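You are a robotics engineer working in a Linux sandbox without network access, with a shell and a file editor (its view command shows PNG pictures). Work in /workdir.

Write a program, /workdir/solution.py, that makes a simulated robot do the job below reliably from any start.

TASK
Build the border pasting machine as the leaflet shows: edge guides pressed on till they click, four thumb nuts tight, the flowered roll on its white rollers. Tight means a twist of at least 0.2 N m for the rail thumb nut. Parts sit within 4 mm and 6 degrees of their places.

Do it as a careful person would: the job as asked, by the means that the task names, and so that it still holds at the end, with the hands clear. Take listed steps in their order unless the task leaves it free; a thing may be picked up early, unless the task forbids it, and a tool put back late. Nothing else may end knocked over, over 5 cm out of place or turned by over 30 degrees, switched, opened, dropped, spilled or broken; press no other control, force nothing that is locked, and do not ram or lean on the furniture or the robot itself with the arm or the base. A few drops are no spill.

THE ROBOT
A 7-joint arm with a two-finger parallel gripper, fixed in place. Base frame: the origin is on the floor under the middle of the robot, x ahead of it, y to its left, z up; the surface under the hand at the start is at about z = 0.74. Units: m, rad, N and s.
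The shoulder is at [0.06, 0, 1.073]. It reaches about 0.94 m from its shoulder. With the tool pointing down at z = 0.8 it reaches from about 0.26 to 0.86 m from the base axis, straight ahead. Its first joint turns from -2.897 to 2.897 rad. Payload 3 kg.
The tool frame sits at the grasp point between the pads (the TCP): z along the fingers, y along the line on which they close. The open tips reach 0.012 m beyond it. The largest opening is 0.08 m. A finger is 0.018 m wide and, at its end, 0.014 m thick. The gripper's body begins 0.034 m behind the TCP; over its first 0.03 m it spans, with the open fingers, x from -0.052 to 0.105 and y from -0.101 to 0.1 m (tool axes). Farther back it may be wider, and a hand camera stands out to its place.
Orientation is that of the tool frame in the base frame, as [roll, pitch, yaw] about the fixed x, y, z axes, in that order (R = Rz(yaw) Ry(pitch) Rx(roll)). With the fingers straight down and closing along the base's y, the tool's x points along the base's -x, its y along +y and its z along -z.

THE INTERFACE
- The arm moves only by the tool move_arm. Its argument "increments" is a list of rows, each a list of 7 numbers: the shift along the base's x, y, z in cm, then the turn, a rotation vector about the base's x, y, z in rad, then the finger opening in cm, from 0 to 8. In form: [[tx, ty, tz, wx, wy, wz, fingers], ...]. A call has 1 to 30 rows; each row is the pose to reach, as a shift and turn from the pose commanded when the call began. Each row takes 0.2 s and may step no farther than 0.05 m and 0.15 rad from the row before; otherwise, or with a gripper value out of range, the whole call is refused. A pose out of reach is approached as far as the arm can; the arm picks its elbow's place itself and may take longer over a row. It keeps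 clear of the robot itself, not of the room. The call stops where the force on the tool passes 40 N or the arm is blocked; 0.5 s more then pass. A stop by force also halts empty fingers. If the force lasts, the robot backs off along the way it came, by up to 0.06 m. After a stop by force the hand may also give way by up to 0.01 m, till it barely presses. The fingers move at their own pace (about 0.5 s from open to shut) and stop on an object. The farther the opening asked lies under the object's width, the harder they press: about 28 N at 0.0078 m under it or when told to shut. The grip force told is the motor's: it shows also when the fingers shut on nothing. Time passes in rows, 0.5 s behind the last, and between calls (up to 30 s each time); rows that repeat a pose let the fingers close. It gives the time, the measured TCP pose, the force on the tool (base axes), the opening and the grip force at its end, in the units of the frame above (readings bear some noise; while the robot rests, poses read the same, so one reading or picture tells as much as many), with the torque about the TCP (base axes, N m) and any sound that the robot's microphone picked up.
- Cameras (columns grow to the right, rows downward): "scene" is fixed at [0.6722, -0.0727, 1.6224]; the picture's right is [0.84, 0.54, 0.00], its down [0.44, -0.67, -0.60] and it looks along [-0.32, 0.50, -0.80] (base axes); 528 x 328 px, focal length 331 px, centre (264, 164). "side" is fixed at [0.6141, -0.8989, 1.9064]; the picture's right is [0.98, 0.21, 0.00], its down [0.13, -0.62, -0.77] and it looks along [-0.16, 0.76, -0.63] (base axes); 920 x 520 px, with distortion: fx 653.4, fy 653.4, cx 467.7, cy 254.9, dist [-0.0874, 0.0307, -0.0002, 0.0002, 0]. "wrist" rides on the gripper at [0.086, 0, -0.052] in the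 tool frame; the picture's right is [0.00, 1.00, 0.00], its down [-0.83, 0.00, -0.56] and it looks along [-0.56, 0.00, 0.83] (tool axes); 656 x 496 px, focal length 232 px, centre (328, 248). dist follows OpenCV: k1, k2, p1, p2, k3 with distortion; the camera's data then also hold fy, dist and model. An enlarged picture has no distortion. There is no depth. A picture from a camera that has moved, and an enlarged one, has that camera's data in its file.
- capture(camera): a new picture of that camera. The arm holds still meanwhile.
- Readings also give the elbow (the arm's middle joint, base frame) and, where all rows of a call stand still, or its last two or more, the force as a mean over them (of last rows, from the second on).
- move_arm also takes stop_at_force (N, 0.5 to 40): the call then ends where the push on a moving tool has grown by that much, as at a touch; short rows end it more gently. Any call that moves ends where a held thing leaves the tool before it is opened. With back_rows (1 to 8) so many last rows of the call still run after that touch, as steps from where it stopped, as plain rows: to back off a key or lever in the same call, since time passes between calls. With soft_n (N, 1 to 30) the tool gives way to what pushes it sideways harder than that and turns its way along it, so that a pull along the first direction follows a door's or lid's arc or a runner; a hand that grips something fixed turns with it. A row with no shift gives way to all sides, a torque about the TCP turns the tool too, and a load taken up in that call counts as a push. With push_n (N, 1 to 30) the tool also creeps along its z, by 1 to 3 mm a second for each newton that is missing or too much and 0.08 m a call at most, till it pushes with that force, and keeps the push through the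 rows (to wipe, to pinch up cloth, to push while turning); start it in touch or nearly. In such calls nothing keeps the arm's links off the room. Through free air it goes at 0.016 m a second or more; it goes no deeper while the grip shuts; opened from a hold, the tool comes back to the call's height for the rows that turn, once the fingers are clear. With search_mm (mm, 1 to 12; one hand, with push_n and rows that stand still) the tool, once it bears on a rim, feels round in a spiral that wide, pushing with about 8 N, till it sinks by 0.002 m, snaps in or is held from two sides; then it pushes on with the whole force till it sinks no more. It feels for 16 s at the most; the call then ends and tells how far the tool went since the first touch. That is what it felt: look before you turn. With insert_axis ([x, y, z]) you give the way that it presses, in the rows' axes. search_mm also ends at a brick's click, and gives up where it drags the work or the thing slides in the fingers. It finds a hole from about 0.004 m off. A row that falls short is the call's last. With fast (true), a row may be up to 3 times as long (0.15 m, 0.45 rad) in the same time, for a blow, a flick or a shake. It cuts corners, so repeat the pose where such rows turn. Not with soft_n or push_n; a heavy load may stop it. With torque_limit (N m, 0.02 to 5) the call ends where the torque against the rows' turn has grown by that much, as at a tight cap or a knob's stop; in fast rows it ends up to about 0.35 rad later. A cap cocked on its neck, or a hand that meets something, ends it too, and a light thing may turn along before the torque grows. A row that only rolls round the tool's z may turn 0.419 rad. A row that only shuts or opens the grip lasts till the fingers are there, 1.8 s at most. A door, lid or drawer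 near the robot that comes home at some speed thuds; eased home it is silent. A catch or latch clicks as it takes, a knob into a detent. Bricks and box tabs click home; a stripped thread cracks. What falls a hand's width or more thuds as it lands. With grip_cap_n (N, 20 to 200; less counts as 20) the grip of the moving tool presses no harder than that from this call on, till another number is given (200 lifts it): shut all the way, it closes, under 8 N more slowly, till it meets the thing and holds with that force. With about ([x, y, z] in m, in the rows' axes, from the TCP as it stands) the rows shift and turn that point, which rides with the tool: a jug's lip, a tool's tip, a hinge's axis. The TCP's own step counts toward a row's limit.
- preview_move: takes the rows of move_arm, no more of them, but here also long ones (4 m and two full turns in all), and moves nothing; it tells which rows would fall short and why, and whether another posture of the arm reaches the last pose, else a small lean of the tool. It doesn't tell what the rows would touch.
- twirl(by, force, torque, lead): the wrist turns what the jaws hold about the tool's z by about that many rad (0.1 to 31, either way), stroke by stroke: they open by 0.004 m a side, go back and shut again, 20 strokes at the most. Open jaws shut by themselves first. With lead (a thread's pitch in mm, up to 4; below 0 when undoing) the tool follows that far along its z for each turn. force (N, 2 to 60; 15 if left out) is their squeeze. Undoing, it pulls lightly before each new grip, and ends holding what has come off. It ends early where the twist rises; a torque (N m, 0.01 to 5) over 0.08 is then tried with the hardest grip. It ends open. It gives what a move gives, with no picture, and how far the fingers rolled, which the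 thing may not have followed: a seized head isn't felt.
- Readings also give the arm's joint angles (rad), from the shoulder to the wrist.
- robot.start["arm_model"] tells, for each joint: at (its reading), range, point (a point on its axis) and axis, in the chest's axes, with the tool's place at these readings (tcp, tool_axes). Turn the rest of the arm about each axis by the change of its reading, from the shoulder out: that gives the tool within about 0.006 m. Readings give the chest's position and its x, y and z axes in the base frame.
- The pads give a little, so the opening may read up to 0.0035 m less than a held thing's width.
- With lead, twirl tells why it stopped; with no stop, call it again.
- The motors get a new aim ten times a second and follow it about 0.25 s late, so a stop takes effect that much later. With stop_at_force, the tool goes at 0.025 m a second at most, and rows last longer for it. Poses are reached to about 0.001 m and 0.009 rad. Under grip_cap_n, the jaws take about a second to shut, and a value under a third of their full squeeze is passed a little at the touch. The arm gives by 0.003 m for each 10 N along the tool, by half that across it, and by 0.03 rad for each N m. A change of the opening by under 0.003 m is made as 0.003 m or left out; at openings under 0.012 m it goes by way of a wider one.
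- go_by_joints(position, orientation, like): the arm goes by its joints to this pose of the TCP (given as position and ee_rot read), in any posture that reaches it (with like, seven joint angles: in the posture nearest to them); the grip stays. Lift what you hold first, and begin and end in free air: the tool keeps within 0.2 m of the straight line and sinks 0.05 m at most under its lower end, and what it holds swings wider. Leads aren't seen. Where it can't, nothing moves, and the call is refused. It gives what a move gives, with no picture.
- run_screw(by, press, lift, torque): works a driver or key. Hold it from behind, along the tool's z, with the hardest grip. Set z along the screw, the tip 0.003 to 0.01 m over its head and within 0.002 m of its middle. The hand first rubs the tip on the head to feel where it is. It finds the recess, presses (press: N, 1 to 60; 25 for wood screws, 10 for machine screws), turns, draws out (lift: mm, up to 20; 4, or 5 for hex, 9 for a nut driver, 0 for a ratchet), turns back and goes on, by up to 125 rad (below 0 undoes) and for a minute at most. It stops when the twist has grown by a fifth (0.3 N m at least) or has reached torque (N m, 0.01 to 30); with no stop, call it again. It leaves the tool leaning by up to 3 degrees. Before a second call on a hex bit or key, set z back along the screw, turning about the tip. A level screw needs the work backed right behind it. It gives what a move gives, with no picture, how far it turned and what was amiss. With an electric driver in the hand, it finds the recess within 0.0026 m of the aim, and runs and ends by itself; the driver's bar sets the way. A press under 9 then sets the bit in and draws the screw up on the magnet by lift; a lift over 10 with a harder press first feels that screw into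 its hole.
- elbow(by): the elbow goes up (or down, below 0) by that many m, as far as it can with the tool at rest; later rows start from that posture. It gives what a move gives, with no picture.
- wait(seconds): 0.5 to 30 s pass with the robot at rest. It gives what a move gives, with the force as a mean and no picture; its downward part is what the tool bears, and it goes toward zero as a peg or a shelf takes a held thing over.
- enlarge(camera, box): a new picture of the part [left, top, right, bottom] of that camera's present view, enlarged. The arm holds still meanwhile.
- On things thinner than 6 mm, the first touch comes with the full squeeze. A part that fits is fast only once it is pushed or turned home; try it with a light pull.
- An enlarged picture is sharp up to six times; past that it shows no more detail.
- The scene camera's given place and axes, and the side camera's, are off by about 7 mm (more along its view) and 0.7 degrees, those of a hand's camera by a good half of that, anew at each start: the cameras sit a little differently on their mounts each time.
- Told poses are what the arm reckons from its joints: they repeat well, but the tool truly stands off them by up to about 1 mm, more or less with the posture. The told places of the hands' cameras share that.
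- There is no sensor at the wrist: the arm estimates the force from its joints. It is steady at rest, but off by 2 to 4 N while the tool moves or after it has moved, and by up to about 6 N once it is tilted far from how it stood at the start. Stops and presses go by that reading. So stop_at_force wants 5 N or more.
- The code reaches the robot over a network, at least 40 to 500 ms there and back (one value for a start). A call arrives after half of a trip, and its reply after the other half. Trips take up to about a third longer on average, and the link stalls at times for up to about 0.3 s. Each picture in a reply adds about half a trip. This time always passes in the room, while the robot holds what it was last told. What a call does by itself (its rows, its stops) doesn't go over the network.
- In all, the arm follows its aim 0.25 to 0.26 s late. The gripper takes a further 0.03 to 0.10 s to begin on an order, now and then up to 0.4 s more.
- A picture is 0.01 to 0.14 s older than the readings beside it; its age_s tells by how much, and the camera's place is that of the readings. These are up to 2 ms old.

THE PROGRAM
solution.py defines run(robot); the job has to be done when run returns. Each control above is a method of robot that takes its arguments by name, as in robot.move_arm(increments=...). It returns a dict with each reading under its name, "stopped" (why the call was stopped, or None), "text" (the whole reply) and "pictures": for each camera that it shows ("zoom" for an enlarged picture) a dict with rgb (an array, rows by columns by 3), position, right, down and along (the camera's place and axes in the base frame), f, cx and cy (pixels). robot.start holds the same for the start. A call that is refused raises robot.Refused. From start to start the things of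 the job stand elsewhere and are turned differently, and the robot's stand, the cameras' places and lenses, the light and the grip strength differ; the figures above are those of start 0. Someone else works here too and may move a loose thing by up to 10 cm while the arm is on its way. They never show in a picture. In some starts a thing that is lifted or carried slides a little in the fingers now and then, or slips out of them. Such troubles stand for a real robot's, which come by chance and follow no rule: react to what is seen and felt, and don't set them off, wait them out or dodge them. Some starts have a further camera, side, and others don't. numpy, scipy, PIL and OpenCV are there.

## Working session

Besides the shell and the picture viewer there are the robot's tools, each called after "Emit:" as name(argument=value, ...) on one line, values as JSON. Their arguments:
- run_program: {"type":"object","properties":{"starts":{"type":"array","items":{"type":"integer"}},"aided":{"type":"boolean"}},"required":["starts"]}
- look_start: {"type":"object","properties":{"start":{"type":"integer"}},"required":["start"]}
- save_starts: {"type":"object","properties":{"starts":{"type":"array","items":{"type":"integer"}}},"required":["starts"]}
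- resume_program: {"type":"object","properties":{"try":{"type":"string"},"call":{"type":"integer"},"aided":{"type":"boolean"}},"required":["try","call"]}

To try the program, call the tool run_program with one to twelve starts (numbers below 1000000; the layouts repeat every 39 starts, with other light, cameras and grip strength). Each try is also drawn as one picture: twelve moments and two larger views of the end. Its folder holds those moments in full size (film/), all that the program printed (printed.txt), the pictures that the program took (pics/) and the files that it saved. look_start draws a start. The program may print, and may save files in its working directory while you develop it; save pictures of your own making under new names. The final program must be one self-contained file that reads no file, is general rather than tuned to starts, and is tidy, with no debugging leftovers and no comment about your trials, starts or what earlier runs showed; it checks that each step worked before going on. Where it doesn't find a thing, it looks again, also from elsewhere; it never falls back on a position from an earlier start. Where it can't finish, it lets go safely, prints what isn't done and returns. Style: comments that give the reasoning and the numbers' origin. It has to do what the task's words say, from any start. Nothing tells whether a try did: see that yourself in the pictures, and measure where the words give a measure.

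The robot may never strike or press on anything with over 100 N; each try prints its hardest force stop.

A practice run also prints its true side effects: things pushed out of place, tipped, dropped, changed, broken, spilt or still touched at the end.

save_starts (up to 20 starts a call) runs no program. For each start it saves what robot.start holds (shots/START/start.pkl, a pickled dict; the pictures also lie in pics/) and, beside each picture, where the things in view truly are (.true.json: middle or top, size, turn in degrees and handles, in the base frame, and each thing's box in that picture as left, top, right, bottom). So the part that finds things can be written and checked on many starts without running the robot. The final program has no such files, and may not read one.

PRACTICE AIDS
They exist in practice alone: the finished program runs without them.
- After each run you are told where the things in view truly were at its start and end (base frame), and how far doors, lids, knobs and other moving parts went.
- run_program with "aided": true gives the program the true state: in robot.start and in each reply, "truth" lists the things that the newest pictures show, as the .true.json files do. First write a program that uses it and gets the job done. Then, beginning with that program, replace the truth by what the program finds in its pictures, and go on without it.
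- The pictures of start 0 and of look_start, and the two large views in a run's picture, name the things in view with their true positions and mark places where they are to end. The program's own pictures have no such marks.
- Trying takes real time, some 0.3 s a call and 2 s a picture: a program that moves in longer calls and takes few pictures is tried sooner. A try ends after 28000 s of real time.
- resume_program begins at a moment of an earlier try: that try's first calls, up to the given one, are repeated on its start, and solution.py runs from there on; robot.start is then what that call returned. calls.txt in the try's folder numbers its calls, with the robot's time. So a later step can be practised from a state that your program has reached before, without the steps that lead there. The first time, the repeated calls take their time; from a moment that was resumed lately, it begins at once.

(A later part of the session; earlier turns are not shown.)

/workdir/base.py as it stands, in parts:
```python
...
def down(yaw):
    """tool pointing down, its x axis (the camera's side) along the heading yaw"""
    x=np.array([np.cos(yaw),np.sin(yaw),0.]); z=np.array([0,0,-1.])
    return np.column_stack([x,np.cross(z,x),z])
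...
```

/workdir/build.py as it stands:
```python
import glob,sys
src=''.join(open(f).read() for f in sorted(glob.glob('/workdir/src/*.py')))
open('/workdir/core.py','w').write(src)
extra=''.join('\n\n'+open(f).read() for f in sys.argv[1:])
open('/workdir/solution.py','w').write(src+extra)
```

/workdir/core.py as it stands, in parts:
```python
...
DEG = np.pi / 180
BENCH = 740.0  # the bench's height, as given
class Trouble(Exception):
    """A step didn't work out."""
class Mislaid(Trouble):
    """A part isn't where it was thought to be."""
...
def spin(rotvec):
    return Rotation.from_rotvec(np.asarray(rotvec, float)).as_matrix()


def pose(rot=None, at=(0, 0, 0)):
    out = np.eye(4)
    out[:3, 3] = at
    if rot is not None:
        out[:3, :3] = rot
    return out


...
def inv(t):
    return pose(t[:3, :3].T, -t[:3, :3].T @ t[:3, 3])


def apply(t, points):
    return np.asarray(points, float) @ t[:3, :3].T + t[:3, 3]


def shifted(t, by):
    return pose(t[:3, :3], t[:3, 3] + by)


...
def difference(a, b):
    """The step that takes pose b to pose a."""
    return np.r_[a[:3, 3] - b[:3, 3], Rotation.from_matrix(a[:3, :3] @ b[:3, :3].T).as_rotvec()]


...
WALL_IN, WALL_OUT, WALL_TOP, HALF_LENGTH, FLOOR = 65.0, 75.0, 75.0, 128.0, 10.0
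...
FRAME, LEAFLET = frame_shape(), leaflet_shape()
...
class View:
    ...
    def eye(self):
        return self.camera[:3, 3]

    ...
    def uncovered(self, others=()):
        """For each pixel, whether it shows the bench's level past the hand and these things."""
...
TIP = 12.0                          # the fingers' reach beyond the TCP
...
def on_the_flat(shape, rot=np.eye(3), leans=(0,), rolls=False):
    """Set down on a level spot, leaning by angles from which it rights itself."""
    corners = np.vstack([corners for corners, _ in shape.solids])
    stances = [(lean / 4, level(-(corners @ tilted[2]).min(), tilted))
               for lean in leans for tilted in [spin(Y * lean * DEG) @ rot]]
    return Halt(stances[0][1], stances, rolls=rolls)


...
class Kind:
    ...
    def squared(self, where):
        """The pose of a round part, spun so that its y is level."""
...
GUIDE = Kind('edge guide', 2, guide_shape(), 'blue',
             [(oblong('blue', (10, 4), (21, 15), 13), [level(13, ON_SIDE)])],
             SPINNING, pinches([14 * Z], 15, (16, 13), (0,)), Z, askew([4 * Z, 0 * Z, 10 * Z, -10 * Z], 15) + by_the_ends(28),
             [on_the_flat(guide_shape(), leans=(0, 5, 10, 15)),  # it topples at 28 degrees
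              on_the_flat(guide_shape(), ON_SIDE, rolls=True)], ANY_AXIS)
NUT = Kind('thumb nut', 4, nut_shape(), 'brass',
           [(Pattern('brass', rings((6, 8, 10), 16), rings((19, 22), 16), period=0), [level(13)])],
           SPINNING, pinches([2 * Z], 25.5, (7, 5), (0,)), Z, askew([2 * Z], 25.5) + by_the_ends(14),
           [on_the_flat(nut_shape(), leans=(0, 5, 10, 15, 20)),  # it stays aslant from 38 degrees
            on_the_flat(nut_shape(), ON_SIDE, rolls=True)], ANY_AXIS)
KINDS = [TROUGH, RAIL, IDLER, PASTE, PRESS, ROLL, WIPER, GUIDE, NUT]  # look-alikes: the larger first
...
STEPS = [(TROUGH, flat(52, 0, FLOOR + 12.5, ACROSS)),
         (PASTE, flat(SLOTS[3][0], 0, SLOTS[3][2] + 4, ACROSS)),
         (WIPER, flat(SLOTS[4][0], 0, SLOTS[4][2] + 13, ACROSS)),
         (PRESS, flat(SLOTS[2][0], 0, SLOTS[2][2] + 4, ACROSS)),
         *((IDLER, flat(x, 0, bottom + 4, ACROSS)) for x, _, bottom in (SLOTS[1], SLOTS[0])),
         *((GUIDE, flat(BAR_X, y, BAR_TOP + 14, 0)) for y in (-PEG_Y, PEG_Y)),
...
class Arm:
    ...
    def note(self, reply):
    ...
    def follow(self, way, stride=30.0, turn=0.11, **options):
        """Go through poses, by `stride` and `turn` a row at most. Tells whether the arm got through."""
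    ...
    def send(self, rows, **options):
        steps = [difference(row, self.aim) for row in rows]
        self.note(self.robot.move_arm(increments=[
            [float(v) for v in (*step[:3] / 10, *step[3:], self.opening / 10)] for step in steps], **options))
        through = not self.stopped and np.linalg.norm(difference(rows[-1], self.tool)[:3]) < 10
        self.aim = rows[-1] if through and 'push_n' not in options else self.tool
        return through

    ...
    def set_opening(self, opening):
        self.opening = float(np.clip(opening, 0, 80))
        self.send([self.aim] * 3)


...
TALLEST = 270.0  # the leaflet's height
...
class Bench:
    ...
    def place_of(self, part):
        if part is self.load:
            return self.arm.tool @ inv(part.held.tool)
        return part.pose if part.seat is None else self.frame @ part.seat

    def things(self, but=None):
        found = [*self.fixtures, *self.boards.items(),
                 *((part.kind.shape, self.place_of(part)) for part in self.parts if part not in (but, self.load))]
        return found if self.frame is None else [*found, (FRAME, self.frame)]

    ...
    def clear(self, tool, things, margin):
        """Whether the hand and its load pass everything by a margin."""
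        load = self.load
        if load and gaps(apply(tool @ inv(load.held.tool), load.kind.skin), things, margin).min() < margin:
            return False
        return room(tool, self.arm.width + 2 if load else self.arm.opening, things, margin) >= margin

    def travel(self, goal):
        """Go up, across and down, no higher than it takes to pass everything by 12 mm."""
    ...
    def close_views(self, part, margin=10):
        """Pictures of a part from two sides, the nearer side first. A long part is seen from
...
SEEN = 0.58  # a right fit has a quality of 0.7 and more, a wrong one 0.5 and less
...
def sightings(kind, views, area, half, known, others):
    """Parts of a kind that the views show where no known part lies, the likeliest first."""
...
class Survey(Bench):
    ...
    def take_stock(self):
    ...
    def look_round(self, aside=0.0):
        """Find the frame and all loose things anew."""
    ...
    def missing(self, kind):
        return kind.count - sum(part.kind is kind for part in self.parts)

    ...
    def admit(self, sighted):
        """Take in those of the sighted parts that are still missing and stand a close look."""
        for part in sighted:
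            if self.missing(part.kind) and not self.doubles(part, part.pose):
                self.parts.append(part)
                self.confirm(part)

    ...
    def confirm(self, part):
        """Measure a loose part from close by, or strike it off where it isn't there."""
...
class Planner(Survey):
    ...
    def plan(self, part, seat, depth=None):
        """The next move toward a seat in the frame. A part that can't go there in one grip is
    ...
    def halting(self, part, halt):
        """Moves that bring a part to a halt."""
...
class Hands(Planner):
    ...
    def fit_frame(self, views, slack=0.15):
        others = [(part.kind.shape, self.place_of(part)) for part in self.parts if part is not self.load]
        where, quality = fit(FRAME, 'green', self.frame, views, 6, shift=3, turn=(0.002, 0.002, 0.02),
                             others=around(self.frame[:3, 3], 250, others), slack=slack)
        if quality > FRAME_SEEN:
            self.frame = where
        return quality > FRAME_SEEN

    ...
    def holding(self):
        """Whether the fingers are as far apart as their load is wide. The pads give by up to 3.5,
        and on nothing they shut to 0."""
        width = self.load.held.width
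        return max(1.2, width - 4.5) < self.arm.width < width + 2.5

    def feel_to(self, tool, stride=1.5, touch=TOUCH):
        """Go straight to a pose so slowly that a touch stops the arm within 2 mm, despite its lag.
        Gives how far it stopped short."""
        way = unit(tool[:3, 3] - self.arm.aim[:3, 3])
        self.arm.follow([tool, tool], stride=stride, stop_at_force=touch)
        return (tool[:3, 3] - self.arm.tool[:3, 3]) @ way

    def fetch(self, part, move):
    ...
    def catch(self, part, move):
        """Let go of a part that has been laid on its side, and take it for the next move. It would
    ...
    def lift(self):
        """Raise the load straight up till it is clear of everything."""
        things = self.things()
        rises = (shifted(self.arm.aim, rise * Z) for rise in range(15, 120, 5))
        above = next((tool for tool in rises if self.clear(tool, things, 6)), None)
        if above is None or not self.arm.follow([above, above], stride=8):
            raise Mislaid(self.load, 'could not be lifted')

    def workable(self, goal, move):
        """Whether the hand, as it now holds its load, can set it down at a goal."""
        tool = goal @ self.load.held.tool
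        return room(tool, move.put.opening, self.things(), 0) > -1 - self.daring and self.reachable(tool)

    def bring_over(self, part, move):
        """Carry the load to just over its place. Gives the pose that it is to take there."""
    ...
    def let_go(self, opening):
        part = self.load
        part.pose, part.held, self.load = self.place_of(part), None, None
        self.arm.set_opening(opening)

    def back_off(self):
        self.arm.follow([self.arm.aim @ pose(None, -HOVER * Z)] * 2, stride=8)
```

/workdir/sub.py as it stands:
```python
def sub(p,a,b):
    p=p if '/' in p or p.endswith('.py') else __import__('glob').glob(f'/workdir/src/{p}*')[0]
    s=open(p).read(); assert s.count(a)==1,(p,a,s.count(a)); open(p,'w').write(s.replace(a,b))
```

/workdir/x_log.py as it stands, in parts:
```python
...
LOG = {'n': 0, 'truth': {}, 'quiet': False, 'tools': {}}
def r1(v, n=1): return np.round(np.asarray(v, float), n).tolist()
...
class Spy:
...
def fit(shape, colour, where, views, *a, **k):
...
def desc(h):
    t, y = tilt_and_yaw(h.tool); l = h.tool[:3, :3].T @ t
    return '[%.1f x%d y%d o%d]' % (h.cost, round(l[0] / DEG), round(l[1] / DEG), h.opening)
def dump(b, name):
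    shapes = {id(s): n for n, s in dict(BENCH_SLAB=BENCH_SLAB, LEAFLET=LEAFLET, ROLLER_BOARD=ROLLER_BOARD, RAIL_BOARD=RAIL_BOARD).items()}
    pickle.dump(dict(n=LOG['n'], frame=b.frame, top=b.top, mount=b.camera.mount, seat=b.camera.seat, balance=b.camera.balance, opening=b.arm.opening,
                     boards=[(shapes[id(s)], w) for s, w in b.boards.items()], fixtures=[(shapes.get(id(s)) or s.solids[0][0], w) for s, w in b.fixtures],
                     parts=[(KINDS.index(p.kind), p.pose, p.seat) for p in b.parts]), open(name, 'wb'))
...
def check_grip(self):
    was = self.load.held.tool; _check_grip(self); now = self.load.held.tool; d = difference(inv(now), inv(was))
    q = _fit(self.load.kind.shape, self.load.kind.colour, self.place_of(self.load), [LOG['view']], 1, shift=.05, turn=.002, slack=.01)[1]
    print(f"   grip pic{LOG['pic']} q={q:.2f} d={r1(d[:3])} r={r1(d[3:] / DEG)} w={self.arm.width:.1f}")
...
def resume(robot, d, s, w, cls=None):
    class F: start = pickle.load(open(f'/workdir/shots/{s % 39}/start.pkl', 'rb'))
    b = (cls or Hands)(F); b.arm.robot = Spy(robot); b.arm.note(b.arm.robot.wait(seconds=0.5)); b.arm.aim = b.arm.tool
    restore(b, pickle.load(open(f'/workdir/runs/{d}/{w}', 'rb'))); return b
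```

```bash
cd /workdir && python - <<'E'
from sub import sub
sub('60','''        self.check_grip()
        if self.workable(goal, move):
            arm.follow([shifted(goal @ part.held.tool, (rise - 2) * Z)] * 2)
        return goal
''','''        self.check_grip()
        if not self.workable(goal, move):
            raise Trouble(f'the {part.kind.name} has slid too far in the fingers')
        arm.follow([shifted(goal @ part.held.tool, (rise - 2) * Z)] * 2)
        return goal
''')
sub('30','''        self.force = np.array(reply['contact_force'])
''','''        self.force, self.twist = np.array(reply['contact_force']), reply['moment'][2]
''')
E
cat > src/70_job.py <<'E'


# ---------------------------------------------------------------- fixing parts in their seats

SNAP_RISE = 1.7    # how far over its seat an edge guide meets its catch
THREAD_RISE = 6.0  # how far over its seat a nut meets the thread
PITCH = 1.0
TIGHT = 0.25       # N m: the task's 0.2, and more for the friction in the arm's joints


class Fitter(Hands):
    """Lowers parts into their places, presses them home and screws them down."""

    def lower(self, goal, early=0.0):
        """Lower the load till it is at its goal, or `early` over it where it goes onto a pin."""
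        arm, tool = self.arm, goal @ self.load.held.tool
        short = self.feel_to(shifted(tool, max(0.0, early - 4) * Z)) + max(0.0, early - 4)
        if early and short > early + 3 and self.holding():  # it stands on the pin's top
            arm.send([arm.aim] * 3, push_n=8, search_mm=3, insert_axis=[0, 0, -1])
            short = (arm.tool - tool)[2, 3]
        if not self.holding():
            raise Mislaid(self.load, 'has slipped out of the fingers')
        if short > early + 3:
            raise Trouble(f'the {self.load.kind.name} met something {short:.0f} mm over its place')

    def clicked(self):
        return any('snap' in sound or 'click' in sound for sound in self.arm.heard)

    def press(self, lowest):
        """Press down till a click is heard. The arm gives, so each step of 2 mm adds some 5 N; it
        would stop by itself at 40 N."""
        arm = self.arm
        for _ in range(10):
            if self.clicked() or arm.force[2] > 35 or arm.tool[2, 3] < lowest:
                break
            arm.follow([shifted(arm.aim, -2 * Z)], stride=1)
        arm.follow([arm.tool] * 2)

    def press_on(self, part, move, goal):
        """Press an edge guide onto its peg. If it slides in the fingers first, their tips push it."""
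        arm = self.arm
        arm.heard = []
        self.lower(goal, SNAP_RISE)
        self.press((goal @ part.held.tool)[2, 3] - 3)
        self.let_go(move.put.opening)
        self.back_off()
        if not self.clicked():
            tips = pose(arm.aim[:3, :3], goal[:3, 3] + (part.kind.half[2] + TIP) * Z)
            arm.set_opening(0)
            self.feel_to(tips)
            self.press(tips[2, 3] - 2)
            self.back_off()
        if not self.clicked():
            raise Mislaid(part, 'did not click')

    def screw_on(self, part, move, goal):
        """Run a nut down its stud, and tighten it. One call turns it by 17 rad or so, of 38."""
        arm, tool = self.arm, goal @ part.held.tool
        self.lower(goal, THREAD_RISE)
        self.let_go(move.put.opening)
        tight = False
        for _ in range(5):
            arm.note(arm.robot.twirl(by=31, lead=PITCH, torque=TIGHT))
            arm.aim, arm.opening = arm.tool, arm.width
            if arm.tool[2, 3] < tool[2, 3] + 3 and self.tighten():
                tight = True
                break
        part.pose = goal
        self.back_off()
        if not tight:
            raise Mislaid(part, 'did not come tight')

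    def tighten(self):
        """Whether the nut between the fingers stands a twist with the hardest grip. The fingers
        hold best once in every 30 degrees, so they turn by more than that."""
        arm, opening = self.arm, self.arm.opening
        if arm.joints[6] > 0.8:
            arm.follow([arm.aim @ pose(spin(-1.3 * Z))])
        arm.set_opening(0)
        arm.follow([arm.aim @ pose(spin(0.7 * Z))], turn=0.04, torque_limit=TIGHT)
        tight = bool(arm.stopped)
        print('   tighten', arm.stopped, arm.twist)
        arm.set_opening(opening)
        return tight


# ---------------------------------------------------------------- the job

class Job(Fitter):
    def loose(self, kind):
        return [part for part in self.parts if part.kind is kind and part.seat is None]

    def in_frame(self, point):
        return np.all(np.abs(apply(inv(self.frame), point)[:2]) < (HALF_LENGTH, WALL_OUT + 5))

    def choose(self, kind, seat):
        """The part that is easiest to bring to a seat, and its next move. One that is in the hand
        or has fallen into the frame goes first."""
        parts = [self.load] if self.load else self.loose(kind)
        parts = [part for part in parts if self.in_frame(part.pose[:3, 3])] or parts
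        for self.daring in (0.0, 0.8, 1.6):
            for depth in range(len(kind.halts) + 1):
                plans = [(part, move) for part in parts for move in [self.plan(part, seat, depth)] if move]
                if plans:
                    return min(plans, key=lambda plan: plan[1].cost)
        if self.load:
            return self.load, self.aside()
        raise Trouble(f'no {kind.name} was found that the fingers can get at')

    def aside(self):
        """A move that sets the load down on an open spot, if need be just as it hangs."""
        part = self.load
        for halt in [*part.kind.halts, on_the_flat(part.kind.shape, self.place_of(part)[:3, :3])]:
            for move in self.halting(part, halt) if not halt.places else ():
                return move
        raise Trouble(f'there is no room to set the {part.kind.name} down')

    def carry(self, part, move):
        """Carry out a move. Tells whether the part has come to its seat."""
        if self.load is None:
            self.fetch(part, move)
        goal = self.bring_over(part, move)
        if move.halt is None and part.kind in (GUIDE, NUT):
            (self.press_on if part.kind is GUIDE else self.screw_on)(part, move, goal)
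            return True
        self.lower(goal)
        if move.onward and move.halt.rolls:
            self.catch(part, move.onward)
            return self.carry(part, move.onward)
        self.let_go(move.put.opening)
        self.back_off()
        if move.halt:
            part.pose = part.kind.squared(move.place @ move.halt.rest)
            self.find_again(part)
        return move.halt is None

    def check_seat(self, part, seat):
        """Measure a part against its seat; the limits leave room for the measurement's own error."""
        kind, part.pose = part.kind, self.frame @ seat
        views = self.close_views(part, 60)
        self.fit_frame(views, 0.7)
        goal = self.frame @ seat
        part.pose, quality = fit(kind.shape, kind.colour, goal, views, 4, shift=2, turn=0.03, others=self.things(part)[1:])
        off = difference(part.pose, goal)
        if kind.axis is not None:
            off[3:] = np.cross(off[3:], goal[:3, :3] @ kind.axis)
        if quality < SEEN or np.linalg.norm(off[:3]) > 3.2 or np.linalg.norm(off[3:]) > 4.5 * DEG:
            raise Mislaid(part, 'is not in its place')
        part.seat = seat

    def find_again(self, part):
        """Look for a part where it was, and then round about there."""
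        kind, last = part.kind, part.pose[:3, 3]
        self.confirm(part)
        if self.missing(kind):
            views = [self.view(np.r_[last[:2], BENCH], [330, 430], (190, 190, 0), turns)
                     for turns in [(-50, -20, 0), (50, 80, 20)]]
            views = [view for view in views if view]
            screens = [thing for thing in self.things() if thing[0] in (LEAFLET, FRAME)]
            for view in views:
                view.uncovered(screens)
            known = [other for other in self.parts if other.seat is None]
            self.admit(sightings(kind, views, pose(None, last), (170, 170), known, screens))

    def get_clear(self):
        """Draw the hand back along its fingers, or lift its load, till it is free to travel."""
        arm = self.arm
        arm.aim = arm.tool
        if self.load and not self.holding():
            self.let_go(arm.width + 20)
        if self.load:
            self.lift()
        elif not self.clear(arm.tool, self.things(), 13):
            self.back_off()

    def recover(self, trouble):
        load = self.load
        self.get_clear()
        if isinstance(trouble, Mislaid) and trouble.part is self.load:
            self.carry(self.load, self.aside())
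        elif isinstance(trouble, Mislaid):
            self.find_again(trouble.part)
        elif load and not self.load:
            self.find_again(load)

    def build_in(self, kind, seat):
        """Go on till a part of this kind is in this seat; a trouble leads to a new look and plan."""
        trouble, looks = None, [0, 60, -60]
        for _ in range(12):
            try:
                if trouble:
                    trouble, last = None, trouble
                    self.recover(last)
                while self.missing(kind) and self.load is None and looks:
                    self.look_round(looks.pop(0))
                part, move = self.choose(kind, seat)
                if self.carry(part, move):
                    return self.check_seat(part, seat)
            except Trouble as new:
                trouble = new
                print(f'{kind.name}: {trouble}')
        raise Trouble(f'the {kind.name} could not be built in')

    def stand_clear(self):
        """Leave the hand empty and well over everything."""
        self.get_clear()
        if self.load:
            self.carry(self.load, self.aside())
        self.arm.follow([shifted(self.arm.aim, max(0, BENCH + TALLEST - self.arm.aim[2, 3]) * Z)])


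def run(robot):
    job, todo = Job(robot), list(STEPS)
    try:
        job.take_stock()
        while todo:
            job.build_in(*todo[0])
            todo.pop(0)
        print('The machine is built.')
    except (Trouble, robot.Refused) as trouble:
        print(f'Stopped: {trouble}. Not built in:', ', '.join(kind.name for kind, _ in todo))
    try:
        job.stand_clear()
    except (Trouble, robot.Refused) as trouble:
        print(f'The hand could not be taken clear: {trouble}')
E
cat > x_run.py <<'E'
_choose = Job.choose
def choose(self, kind, seat):
    t = time.time(); part, m = _choose(self, kind, seat)
    print(kind.name, 'g%.1f' % m.grip.cost, desc(m.pick), desc(m.put), ('halt%d' % (kind.halts.index(m.halt) if m.halt in kind.halts else 9)) if m.halt else 'seat', 'daring', self.daring, 'call', LOG['n'], '%.0fs' % (time.time() - t), 'at', r1(part.pose[:3, 3], 0))
    return part, m
Job.choose = choose
_build_in = Job.build_in
def build_in(self, kind, seat):
    i = [k for k, s in enumerate(STEPS) if s[1] is seat][0]
    dump(self, 'w_stock.pkl' if i == 0 else f'w_{i}.pkl'); print(f'== step {i} {kind.name} from call', LOG['n'])
    if i == 0: print('   stock', {k.name: self.missing(k) for k in KINDS if self.missing(k)}, 'boards', len(self.boards), 'fixtures', len(self.fixtures), 'mount', r1(difference(self.camera.mount, np.eye(4)) * [1, 1, 1, 57.3, 57.3, 57.3]))
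    _build_in(self, kind, seat)
Job.build_in = build_in
_lower = Fitter.lower
def lower(self, goal, early=0.0):
    try: _lower(self, goal, early)
    finally: print('   lowered', r1(difference(self.arm.tool, goal @ self.load.held.tool)[:3]), 'F', r1(self.arm.force))
Fitter.lower = lower
_run = run
def run(robot):
    spy = Spy(robot); spy.Refused = robot.Refused; t = time.time()
    _run(spy); print('calls', LOG['n'], 'real %.0f s' % (time.time() - t))
E
cat > x_try.py <<'E'
def run(robot):
    b = resume(robot, '018_start0', 0, 'w_9.pkl', Job)
    for kind, seat in STEPS[10:]: b.build_in(kind, seat)
    b.stand_clear()
E
python build.py x_log.py x_run.py x_try.py && python -c "import solution"
```

```text
(no output)
```

Emit:
resume_program(try="018_start0", call=517)

```text
start 0: the program crashed; ended at 2196 s after 448 calls; force stops 0; side effects: pm nut1 is still touched; picture: runs/023_start0/film.png
truly, at the start (base frame, m): pasting machine frame middle [0.293, 0.471, 0.789], turned -155.0 degrees; ribbed paste roller middle [0.001, 0.736, 0.776], turned -48.0 degrees; press roller middle [0.039, 0.692, 0.764], turned -48.0 degrees; idler roller middle [0.071, 0.657, 0.762], turned -48.0 degrees; idler roller middle [0.102, 0.622, 0.762], turned -48.0 degrees; wiper bar middle [0.134, 0.586, 0.764], turned -48.0 degrees; flowered border roll middle [0.134, 0.804, 0.773], turned -48.0 degrees; paste trough middle [0.628, 0.282, 0.76], turned 103.0 degrees; keeper rail middle [0.462, 0.23, 0.76], turned -42.0 degrees; keeper rail middle [0.491, 0.262, 0.76], turned -42.0 degrees; edge guide middle [0.25, 0.658, 0.755], turned 175.0 degrees; edge guide middle [0.143, 0.546, 0.751], turned 0.0 degrees; rail thumb nut middle [0.551,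 0.42, 0.755], turned 40.0 degrees; rail thumb nut middle [0.407, 0.213, 0.755], turned -42.0 degrees; rail thumb nut middle [0.449, 0.156, 0.755], turned 101.0 degrees; rail thumb nut middle [0.509, 0.107, 0.755], turned 117.0 degrees
truly, at the end (base frame, m): pasting machine frame middle [0.307, 0.48, 0.789], turned -151.0 degrees; ribbed paste roller middle [0.263, 0.456, 0.783], turned -151.0 degrees; press roller middle [0.287, 0.468, 0.803], turned -53.0 degrees; idler roller middle [0.348, 0.502, 0.79], turned -151.0 degrees; idler roller middle [0.384, 0.521, 0.79], turned 29.0 degrees; wiper bar middle [0.24, 0.443, 0.798], turned 29.0 degrees; flowered border roll middle [0.135, 0.803, 0.773], turned -48.0 degrees; paste trough middle [0.261, 0.456, 0.763], turned -151.0 degrees; keeper rail middle [0.273, 0.541, 0.819], turned 29.0 degrees; keeper rail middle [0.342, 0.419, 0.819], turned -151.0 degrees; edge guide middle [0.295, 0.534, 0.802], turned 133.0 degrees; edge guide middle [0.347, 0.442, 0.802], turned 120.0 degrees; rail thumb nut middle [0.374, 0.598, 0.83], turned -50.0 degrees; rail thumb nut middle [0.442, 0.475, 0.844], turned -38.0 degrees; rail thumb nut middle [0.449, 0.156, 0.755], turned 101.0 degrees; rail thumb nut middle [0.442, 0.476, 0.83], turned 94.0 degrees
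truly, parts that move: battery pack A latch turns from 0 (shut) to 60 (open) degrees: 0 at the start, 0 to 0 on the way, 0 at the end
nded pose i 
   lowered [-0.3, -0.6, 14.7] F [1.7, -3.5, 0.1]
thumb nut: the thumb nut met something 15 mm over its place
thumb nut g0.0 [0.0 x0 y-1 o16] [0.1 x0 y-1 o33] seat daring 0.0 call 425 0s at [406.0, 213.0, 755.0]
   fit fit_frame green pic428 n=1 q=0.81 d=[-0.0, 0.2, 0.4] r=[-0.0, 0.0, -0.0]
   fit fit_frame green pic431 n=2 q=0.86 d=[0.0, 0.0, -0.1] r=[0.0, -0.0, 0.0]
   grip pic433 q=0.86 d=[-0.7, 0.0, 0.4] r=[0.1, 0.2, -0.0] w=24.7
   #435 move_arm rows=15 {'stop_at_force': 7.0} t=2172 z=851.2 F=[0.8, -3.0, 2.7] w=24.7 q3=-0.41 stopped in row 9: the force on the tool changed by as much as was asked; the commanded pos 
   #436 move_arm rows=3 {'push_n': 8, 'search_mm': 3, 'insert_axis': [0, 0, -1]} t=2178 z=851.1 F=[0.3, -3.5, 3.2] w=24.7 q3=-0.40 stopped in row 3: it sank and bears again, or is held from two sides; the commanded pose i 
   lowered [1.1, 0.5, 14.0] F [0.3, -3.5, 3.2]
thumb nut: the thumb nut met something 14 mm over its place
thumb nut g0.0 [0.0 x0 y-1 o16] [0.1 x0 y-1 o33] seat daring 0.0 call 437 0s at [406.0, 213.0, 755.0]
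   fit fit_frame green pic440 n=1 q=0.85 d=[-0.1, -0.0, 0.1] r=[-0.0, 0.0, -0.0]
   fit fit_frame green pic443 n=2 q=0.87 d=[0.1, -0.1, 0.1] r=[0.0, -0.0, 0.0]
   grip pic445 q=0.87 d=[0.4, -0.0, -0.3] r=[0.1, 0.1, -0.0] w=24.7
   #447 move_arm rows=15 {'stop_at_force': 7.0} t=2191 z=851.3 F=[1.7, -3.0, 4.3] w=24.7 q3=-0.40 stopped in row 9: the force on the tool changed by as much as was asked; the commanded pos 
   #448 move_arm rows=3 {'push_n': 8, 'search_mm': 3, 'insert_axis': [0, 0, -1]} t=2196 z=851.3 F=[-0.2, -3.1, 2.6] w=24.7 q3=-0.39 stopped in row 3: it sank and bears again, or is held from two sides; the commanded pose i 
   lowered [-0.0, -0.7, 14.2] F [-0.2, -3.1, 2.6]
thumb nut: the thumb nut met something 14 mm over its place
Traceback (most recent call last):
  File "solution.py", line 2060, in run
    for kind, seat in STEPS[10:]: b.build_in(kind, seat)
                                  ~~~~~~~~~~^^^^^^^^^^^^
  File "solution.py", line 2045, in build_in
    _build_in(self, kind, seat)
    ~~~~~~~~~^^^^^^^^^^^^^^^^^^
  File "solution.py", line 1942, in build_in
    raise Trouble(f'the {kind.name} could not be built in')
<run_path>.Trouble: the thumb nut could not be built in
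```

```bash
cd /workdir && cut -c1-230 runs/023_start0/printed.txt | head -120
```

```text
== step 10 thumb nut from call 1
thumb nut g0.0 [0.6 x-1 y0 o37] [0.1 x0 y0 o33] seat daring 0.0 call 1 2s at [551.0, 420.0, 755.0]
   fit check_part brass pic4 n=1 q=0.73 d=[-0.2, -0.4, -0.9] r=[0.8, 1.8, -0.0]
   fit check_part brass pic7 n=2 q=0.75 d=[0.4, -0.4, 0.2] r=[0.3, -0.7, -0.1]
   grip pic13 q=0.84 d=[0.2, -0.6, 0.0] r=[0.1, 0.1, -0.0] w=25.2
   fit fit_frame green pic16 n=1 q=0.78 d=[-0.6, -0.5, -0.9] r=[-0.0, 0.1, 0.0]
   fit fit_frame green pic19 n=2 q=0.84 d=[0.1, 0.3, -1.1] r=[-0.0, -0.1, -0.1]
   grip pic21 q=0.82 d=[-0.3, 0.0, 0.2] r=[0.1, -0.2, 0.0] w=25.2
   #23 move_arm rows=15 {'stop_at_force': 7.0} t=982 z=843.7 F=[1.0, -4.2, 1.7] w=25.2 q3=-0.07 stopped in row 11: the force on the tool changed by as much as was asked; the commanded po 
   lowered [-0.2, 0.2, 8.0] F [1.0, -4.2, 1.7]
   #25 twirl rows=0 {'by': 31, 'lead': 1.0, 'torque': 0.25} t=1043 z=840.5 F=[-0.4, -0.2, 1.0] w=39.4 q3=-0.28  ['mean force: [-0.48, -0.53, 1.0]', 'fingers rolled: 17.628', 'strokes: 7']
   #26 twirl rows=0 {'by': 31, 'lead': 1.0, 'torque': 0.25} t=1112 z=837.7 F=[1.5, -1.0, 1.6] w=40.3 q3=-0.30  ['mean force: [0.6, -1.13, 1.98]', 'fingers rolled: 18.85', 'strokes: 7']
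   #29 move_arm rows=18 {'torque_limit': 0.25} t=1121 z=837.9 F=[0.2, -1.9, 1.5] w=25.0 q3=-0.22  
   tighten None -0.13
   #31 twirl rows=0 {'by': 31, 'lead': 1.0, 'torque': 0.25} t=1158 z=837.9 F=[0.9, -1.4, 3.1] w=40.1 q3=0.34 the twist at the wrist rose to the torque asked for ['mean force: [0.92, -1.39, 3.11]', 'fingers rolled: 3.84', 'strokes:
   #33 move_arm rows=18 {'torque_limit': 0.25} t=1160 z=838.1 F=[0.8, -1.8, 1.7] w=24.7 q3=0.34 stopped in row 2: the torque grew by the amount asked; the commanded pose is now the measu 
   tighten stopped in row 2: the torque grew by the amount asked; the commanded pose is now the measured one -0.06
   fit fit_frame green pic41 n=2 q=0.85 d=[-0.6, 0.3, 1.4] r=[-0.0, 0.0, 0.2]
   fit check_seat brass pic41 n=2 q=0.88 d=[0.2, 0.3, -0.2] r=[-0.4, 0.0, -0.0]
== step 11 thumb nut from call 41
thumb nut g0.0 [0.6 x-1 y1 o37] [0.1 x0 y0 o33] seat daring 0.0 call 41 1s at [509.0, 107.0, 755.0]
   fit check_part brass pic44 n=1 q=0.74 d=[0.4, 0.5, -1.4] r=[2.5, -1.6, -0.0]
   fit check_part brass pic47 n=2 q=0.75 d=[0.4, 0.2, -0.5] r=[0.6, -1.1, -0.0]
   grip pic53 q=0.88 d=[0.3, -0.3, -0.2] r=[-0.1, 0.8, 0.0] w=25.4
   fit fit_frame green pic56 n=1 q=0.81 d=[0.3, 0.2, 0.5] r=[0.1, 0.1, 0.1]
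   fit fit_frame green pic59 n=2 q=0.85 d=[0.2, 0.2, -0.2] r=[0.1, 0.0, 0.1]
   grip pic61 q=0.83 d=[0.3, -0.0, -0.2] r=[0.0, 0.2, -0.0] w=25.4
   #63 move_arm rows=15 {'stop_at_force': 7.0} t=1206 z=851.9 F=[0.8, -1.9, 3.2] w=25.4 q3=0.10 stopped in row 6: the force on the tool changed by as much as was asked; the commanded pos 
   #64 move_arm rows=3 {'push_n': 8, 'search_mm': 3, 'insert_axis': [0, 0, -1]} t=1212 z=843.2 F=[1.8, -2.5, 3.5] w=25.2 q3=0.09 stopped in row 3: it sank and bears again, or is held from two sides; the commanded pose i 
   lowered [-0.1, -0.2, 7.0] F [1.8, -2.5, 3.5]
   #66 twirl rows=0 {'by': 31, 'lead': 1.0, 'torque': 0.25} t=1275 z=842.1 F=[0.2, -2.6, 2.7] w=39.4 q3=-0.58  ['mean force: [0.3, -2.41, 2.9]', 'fingers rolled: 17.977', 'strokes: 7']
   #67 twirl rows=0 {'by': 31, 'lead': 1.0, 'torque': 0.25} t=1334 z=840.8 F=[1.0, -2.0, 0.9] w=40.1 q3=-0.60  ['mean force: [0.88, -1.9, 0.93]', 'fingers rolled: 15.708', 'strokes: 6']
   #68 twirl rows=0 {'by': 31, 'lead': 1.0, 'torque': 0.25} t=1376 z=839.9 F=[0.8, -0.8, 1.3] w=39.6 q3=0.16 the twist at the wrist rose to the torque asked for ['mean force: [0.85, -0.89, 1.37]', 'fingers rolled: 3.648', 'strokes
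   #69 twirl rows=0 {'by': 31, 'lead': 1.0, 'torque': 0.25} t=1406 z=839.8 F=[-0.3, -2.3, 2.9] w=39.1 q3=0.06 the twist at the wrist rose to the torque asked for ['mean force: [-0.44, -2.32, 2.88]', 'fingers rolled: 4.765', 'strok
   #70 twirl rows=0 {'by': 31, 'lead': 1.0, 'torque': 0.25} t=1444 z=839.5 F=[1.6, -1.6, 2.8] w=38.6 q3=0.07 the twist at the wrist rose to the torque asked for ['mean force: [1.55, -1.62, 2.82]', 'fingers rolled: 4.73', 'strokes:
thumb nut: the thumb nut did not come tight
   fit recognise brass pic77 n=2 q=0.75 d=[-0.1, 0.0, -0.0] r=[0.0, 0.1, -1.3]
thumb nut g0.0 [0.2 x1 y0 o37] [0.1 x0 y0 o33] seat daring 0.0 call 77 0s at [427.0, 456.0, 830.0]
   fit check_part brass pic80 n=1 q=0.74 d=[-0.1, 0.0, -0.7] r=[2.6, -1.8, 0.0]
   fit check_part brass pic83 n=2 q=0.73 d=[-0.2, -0.3, 0.4] r=[0.2, 0.4, -0.0]
   #87 move_arm rows=5 {} t=1478 z=862.5 F=[1.0, -1.1, 2.1] w=16.8 q3=0.06 stopped in row 5: the held thing left the tool; the commanded pose is now the measured one 
thumb nut: the thumb nut could not be lifted
   fit recognise brass pic95 n=2 q=0.73 d=[-0.1, 0.0, 0.0] r=[-0.1, 0.4, 2.8]
thumb nut g0.0 [0.1 x1 y0 o37] [0.1 x0 y0 o33] seat daring 0.0 call 95 0s at [427.0, 458.0, 829.0]
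   fit check_part brass pic98 n=1 q=0.66 d=[-0.1, 0.2, -0.7] r=[3.0, -1.5, 0.0]
   fit check_part brass pic101 n=2 q=0.72 d=[-0.2, -0.0, 0.6] r=[1.0, 0.0, -0.0]
   #105 move_arm rows=5 {} t=1512 z=862.3 F=[-0.6, -1.8, 0.5] w=16.8 q3=0.00 stopped in row 5: the held thing left the tool; the commanded pose is now the measured one 
thumb nut: the thumb nut could not be lifted
   fit recognise brass pic113 n=2 q=0.75 d=[0.0, 0.0, -0.1] r=[0.3, 0.2, 2.4]
thumb nut g0.0 [0.2 x0 y0 o37] [0.1 x0 y0 o33] seat daring 0.0 call 113 0s at [426.0, 459.0, 829.0]
   fit check_part brass pic116 n=1 q=0.70 d=[-0.3, -0.0, -0.7] r=[2.7, -1.7, 0.0]
   fit check_part brass pic119 n=2 q=0.72 d=[-0.5, -0.5, 1.1] r=[-0.0, 0.4, -0.0]
   #123 move_arm rows=5 {} t=1547 z=863.6 F=[-0.3, -2.0, 1.6] w=16.8 q3=0.10 stopped in row 5: the held thing left the tool; the commanded pose is now the measured one 
thumb nut: the thumb nut could not be lifted
   fit recognise brass pic131 n=2 q=0.76 d=[0.0, -0.0, 0.0] r=[-0.2, -0.0, 0.7]
thumb nut g0.0 [0.2 x1 y0 o37] [0.1 x0 y0 o33] seat daring 0.0 call 131 0s at [426.0, 461.0, 829.0]
   fit check_part brass pic134 n=1 q=0.72 d=[-0.2, 0.1, -0.4] r=[2.5, -2.1, 0.1]
   fit check_part brass pic137 n=2 q=0.74 d=[-0.7, -0.1, 1.0] r=[1.2, 0.7, 0.0]
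thumb nut: the thumb nut has slipped out of the fingers
   fit recognise brass pic151 n=2 q=0.74 d=[-0.0, -0.1, 0.2] r=[-0.8, 0.1, 6.0]
thumb nut g0.0 [0.2 x1 y0 o37] [0.1 x0 y0 o33] seat daring 0.0 call 151 0s at [426.0, 462.0, 829.0]
   fit check_part brass pic154 n=1 q=0.69 d=[-0.2, 0.4, -0.8] r=[3.1, -1.9, 0.1]
   fit check_part brass pic157 n=2 q=0.74 d=[-0.6, -0.1, 0.9] r=[0.4, 0.5, -0.1]
   #161 move_arm rows=5 {} t=1616 z=862.3 F=[0.2, -1.5, 3.2] w=16.8 q3=0.07 stopped in row 5: the held thing left the tool; the commanded pose is now the measured one 
thumb nut: the thumb nut could not be lifted
   fit recognise brass pic169 n=2 q=0.74 d=[-0.1, -0.1, 0.3] r=[-0.1, -0.1, 12.0]
thumb nut g0.0 [0.2 x1 y0 o37] [0.1 x0 y0 o33] seat daring 0.0 call 169 0s at [425.0, 461.0, 829.0]
   fit check_part brass pic172 n=1 q=0.68 d=[0.1, 0.2, -1.1] r=[2.9, -1.8, 0.1]
   fit check_part brass pic175 n=2 q=0.71 d=[-0.4, -0.1, 0.8] r=[0.7, 0.5, 0.0]
   grip pic181 q=0.80 d=[-0.3, 0.7, 1.5] r=[1.8, -4.4, 0.0] w=24.7
   #182 move_arm rows=8 {} t=1653 z=892.8 F=[0.1, -1.1, 2.2] w=14.6 q3=0.03 stopped in row 5: the held thing left the tool; the commanded pose is now the measured one 
thumb nut: the arm was held up on its way (stopped in row 5: the held thing left the tool; the commanded pose is now the measured one)
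   fit recognise brass pic190 n=2 q=0.52 d=[-0.5, -0.5, 1.1] r=[-5.2, 4.9, -3.6]
   fit recognise brass pic202 n=2 q=0.32 d=[1.2, 1.7, -0.5] r=[-3.2, 5.9, 4.7]
   fit recognise brass pic208 n=2 q=0.29 d=[-0.6, -0.4, 4.6] r=[-0.6, 1.7, 0.2]
   fit recognise brass pic214 n=2 q=0.28 d=[0.2, 0.2, 2.7] r=[1.9, -3.2, -1.0]
   fit recognise brass pic244 n=2 q=0.79 d=[-0.1, -0.0, 0.2] r=[0.1, -0.1, 10.8]
   fit recognise brass pic250 n=2 q=0.78 d=[0.1, 0.1, -0.2] r=[0.2, -0.0, 10.4]
   fit recognise white pic257 n=2 q=0.93 d=[-0.0, -0.0, 0.0] r=[0.8, 0.7, -0.0]
   fit recognise brass pic263 n=2 q=0.31 d=[-0.5, 0.3, -0.7] r=[0.6, -0.8, 4.5]
   #267 elbow rows=0 {'by': 0.3} t=1843 z=884.2 F=[0.1, -2.0, 1.4] w=34.8 q3=0.51  
   fit recognise brass pic271 n=2 q=0.51 d=[-1.8, 4.4, 0.9] r=[12.5, 8.9, 6.7]
   fit recognise brass pic277 n=2 q=0.27 d=[-0.1, 1.2, -1.7] r=[-1.4, 0.4, -3.2]
   #281 elbow rows=0 {'by': 0.3} t=1879 z=1093.2 F=[-1.1, -2.8, 2.9] w=34.8 q3=0.89  
   #285 elbow rows=0 {'by': 0.3} t=1886 z=1093.2 F=[-1.2, -1.9, 3.2] w=34.8 q3=0.52  
   fit recognise brass pic309 n=2 q=0.80 d=[-0.1, 0.0, 0.1] r=[0.3, 0.3, 9.7]
   #313 elbow rows=0 {'by': 0.3} t=1940 z=852.8 F=[0.7, -2.7, 2.6] w=34.8 q3=-1.05  
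   fit recognise brass pic316 n=2 q=0.78 d=[0.1, -0.0, -0.0] r=[0.0, 0.2, 10.3]
   fit recognise white pic323 n=2 q=0.94 d=[-0.0, 0.0, -0.0] r=[-0.0, -0.0, 0.0]
   fit recognise brass pic326 n=1 q=0.44 d=[-13.6, -6.3, 15.5] r=[-2.5, -2.0, -3.9]
   #342 elbow rows=0 {'by': 0.3} t=2002 z=1093.7 F=[2.1, -1.2, 1.9] w=34.8 q3=-0.24  
   fit recognise brass pic357 n=2 q=0.80 d=[-0.0, -0.0, 0.0] r=[0.2, 0.1, 10.6]
   fit recognise brass pic363 n=2 q=0.47 d=[1.5, 1.2, -2.0] r=[0.1, 0.1, 0.3]
   fit recognise brass pic369 n=2 q=0.78 d=[0.1, 0.0, -0.1] r=[0.1, -0.2, 5.7]
   fit recognise white pic376 n=2 q=0.94 d=[-0.0, 0.0, 0.0] r=[-4.9, -4.4, -0.0]
thumb nut g0.0 [0.2 x0 y1 o33] [0.1 x0 y0 o33] seat daring 0.0 call 376 1s at [406.0, 212.0, 755.0]
   fit check_part brass pic380 n=1 q=0.75 d=[0.4, 0.6, -1.3] r=[1.7, -2.5, -0.0]
   fit check_part brass pic383 n=2 q=0.76 d=[0.1, 0.2, -0.1] r=[0.5, -0.4, -0.0]
   grip pic389 q=0.85 d=[-0.2, 0.0, 0.2] r=[0.2, 0.1, 0.0] w=25.0
   fit fit_frame green pic392 n=1 q=0.84 d=[-0.2, 0.5, -0.1] r=[0.0, 0.0, 0.2]
   fit fit_frame green pic395 n=2 q=0.85 d=[0.2, -0.0, 0.1] r=[0.0, -0.0, 0.0]
   grip pic397 q=0.82 d=[-0.1, 0.1, 0.1] r=[-0.1, -0.1, -0.0] w=25.0
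   #399 move_arm rows=15 {'stop_at_force': 7.0} t=2117 z=851.4 F=[-0.3, -0.9, 3.5] w=25.0 q3=-0.41 stopped in row 9: the force on the tool changed by as much as was asked; the commanded pos 
   #400 move_arm rows=3 {'push_n': 8, 'search_mm': 3, 'insert_axis': [0, 0, -1]} t=2122 z=851.5 F=[-0.7, -3.7, 0.8] w=24.7 q3=-0.40 stopped in row 3: it sank and bears again, or is held from two sides; the commanded pose i 
   lowered [-0.7, 0.2, 14.9] F [-0.7, -3.7, 0.8]
thumb nut: the thumb nut met something 15 mm over its place
thumb nut g0.0 [0.0 x0 y0 o16] [0.1 x0 y0 o33] seat daring 0.0 call 401 0s at [406.0, 213.0, 755.0]
   fit fit_frame green pic404 n=1 q=0.86 d=[0.0, 0.6, -0.4] r=[0.0, -0.0, -0.1]
   fit fit_frame green pic407 n=2 q=0.86 d=[-0.0, -0.2, -0.1] r=[0.0, -0.0, 0.0]
   grip pic409 q=0.86 d=[-0.4, -0.0, -0.1] r=[-0.0, 0.5, -0.0] w=24.7
   #411 move_arm rows=15 {'stop_at_force': 7.0} t=2135 z=852.5 F=[-1.5, -3.9, 3.8] w=24.7 q3=-0.39 stopped in row 6: the force on the tool changed by as much as was asked; the commanded pos 
   #412 move_arm rows=3 {'push_n': 8, 'search_mm': 3, 'insert_axis': [0, 0, -1]} t=2141 z=851.3 F=[1.9, 0.3, 2.3] w=24.7 q3=-0.39 stopped in row 3: it sank and bears again, or is held from two sides; the commanded pose i 
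   lowered [0.0, -1.1, 15.2] F [1.9, 0.3, 2.3]
thumb nut: the thumb nut met something 15 mm over its place
thumb nut g0.0 [0.0 x0 y-1 o16] [0.1 x0 y-1 o33] seat daring 0.0 call 413 0s at [406.0, 213.0, 755.0]
   fit fit_frame green pic416 n=1 q=0.84 d=[-0.4, -0.2, 0.1] r=[-0.1, 0.1, 0.0]
   fit fit_frame green pic419 n=2 q=0.87 d=[0.1, -0.2, 0.3] r=[-0.1, -0.0, -0.0]
   grip pic421 q=0.86 d=[-0.0, -0.0, 0.0] r=[0.1, 0.4, -0.0] w=24.7
   #423 move_arm rows=15 {'stop_at_force': 7.0} t=2154 z=851.1 F=[0.9, -3.2, 2.0] w=24.7 q3=-0.42 stopped in row 8: the force on the tool changed by as much as was asked; the commanded pos 
   #424 move_arm rows=3 {'push_n': 8, 'search_mm': 3, 'insert_axis': [0, 0, -1]} t=2159 z=851.2 F=[1.7, -3.5, 0.1] w=24.7 q3=-0.41 stopped in row 3: it sank and bears again, or is held from two sides; the commanded pose i 
```

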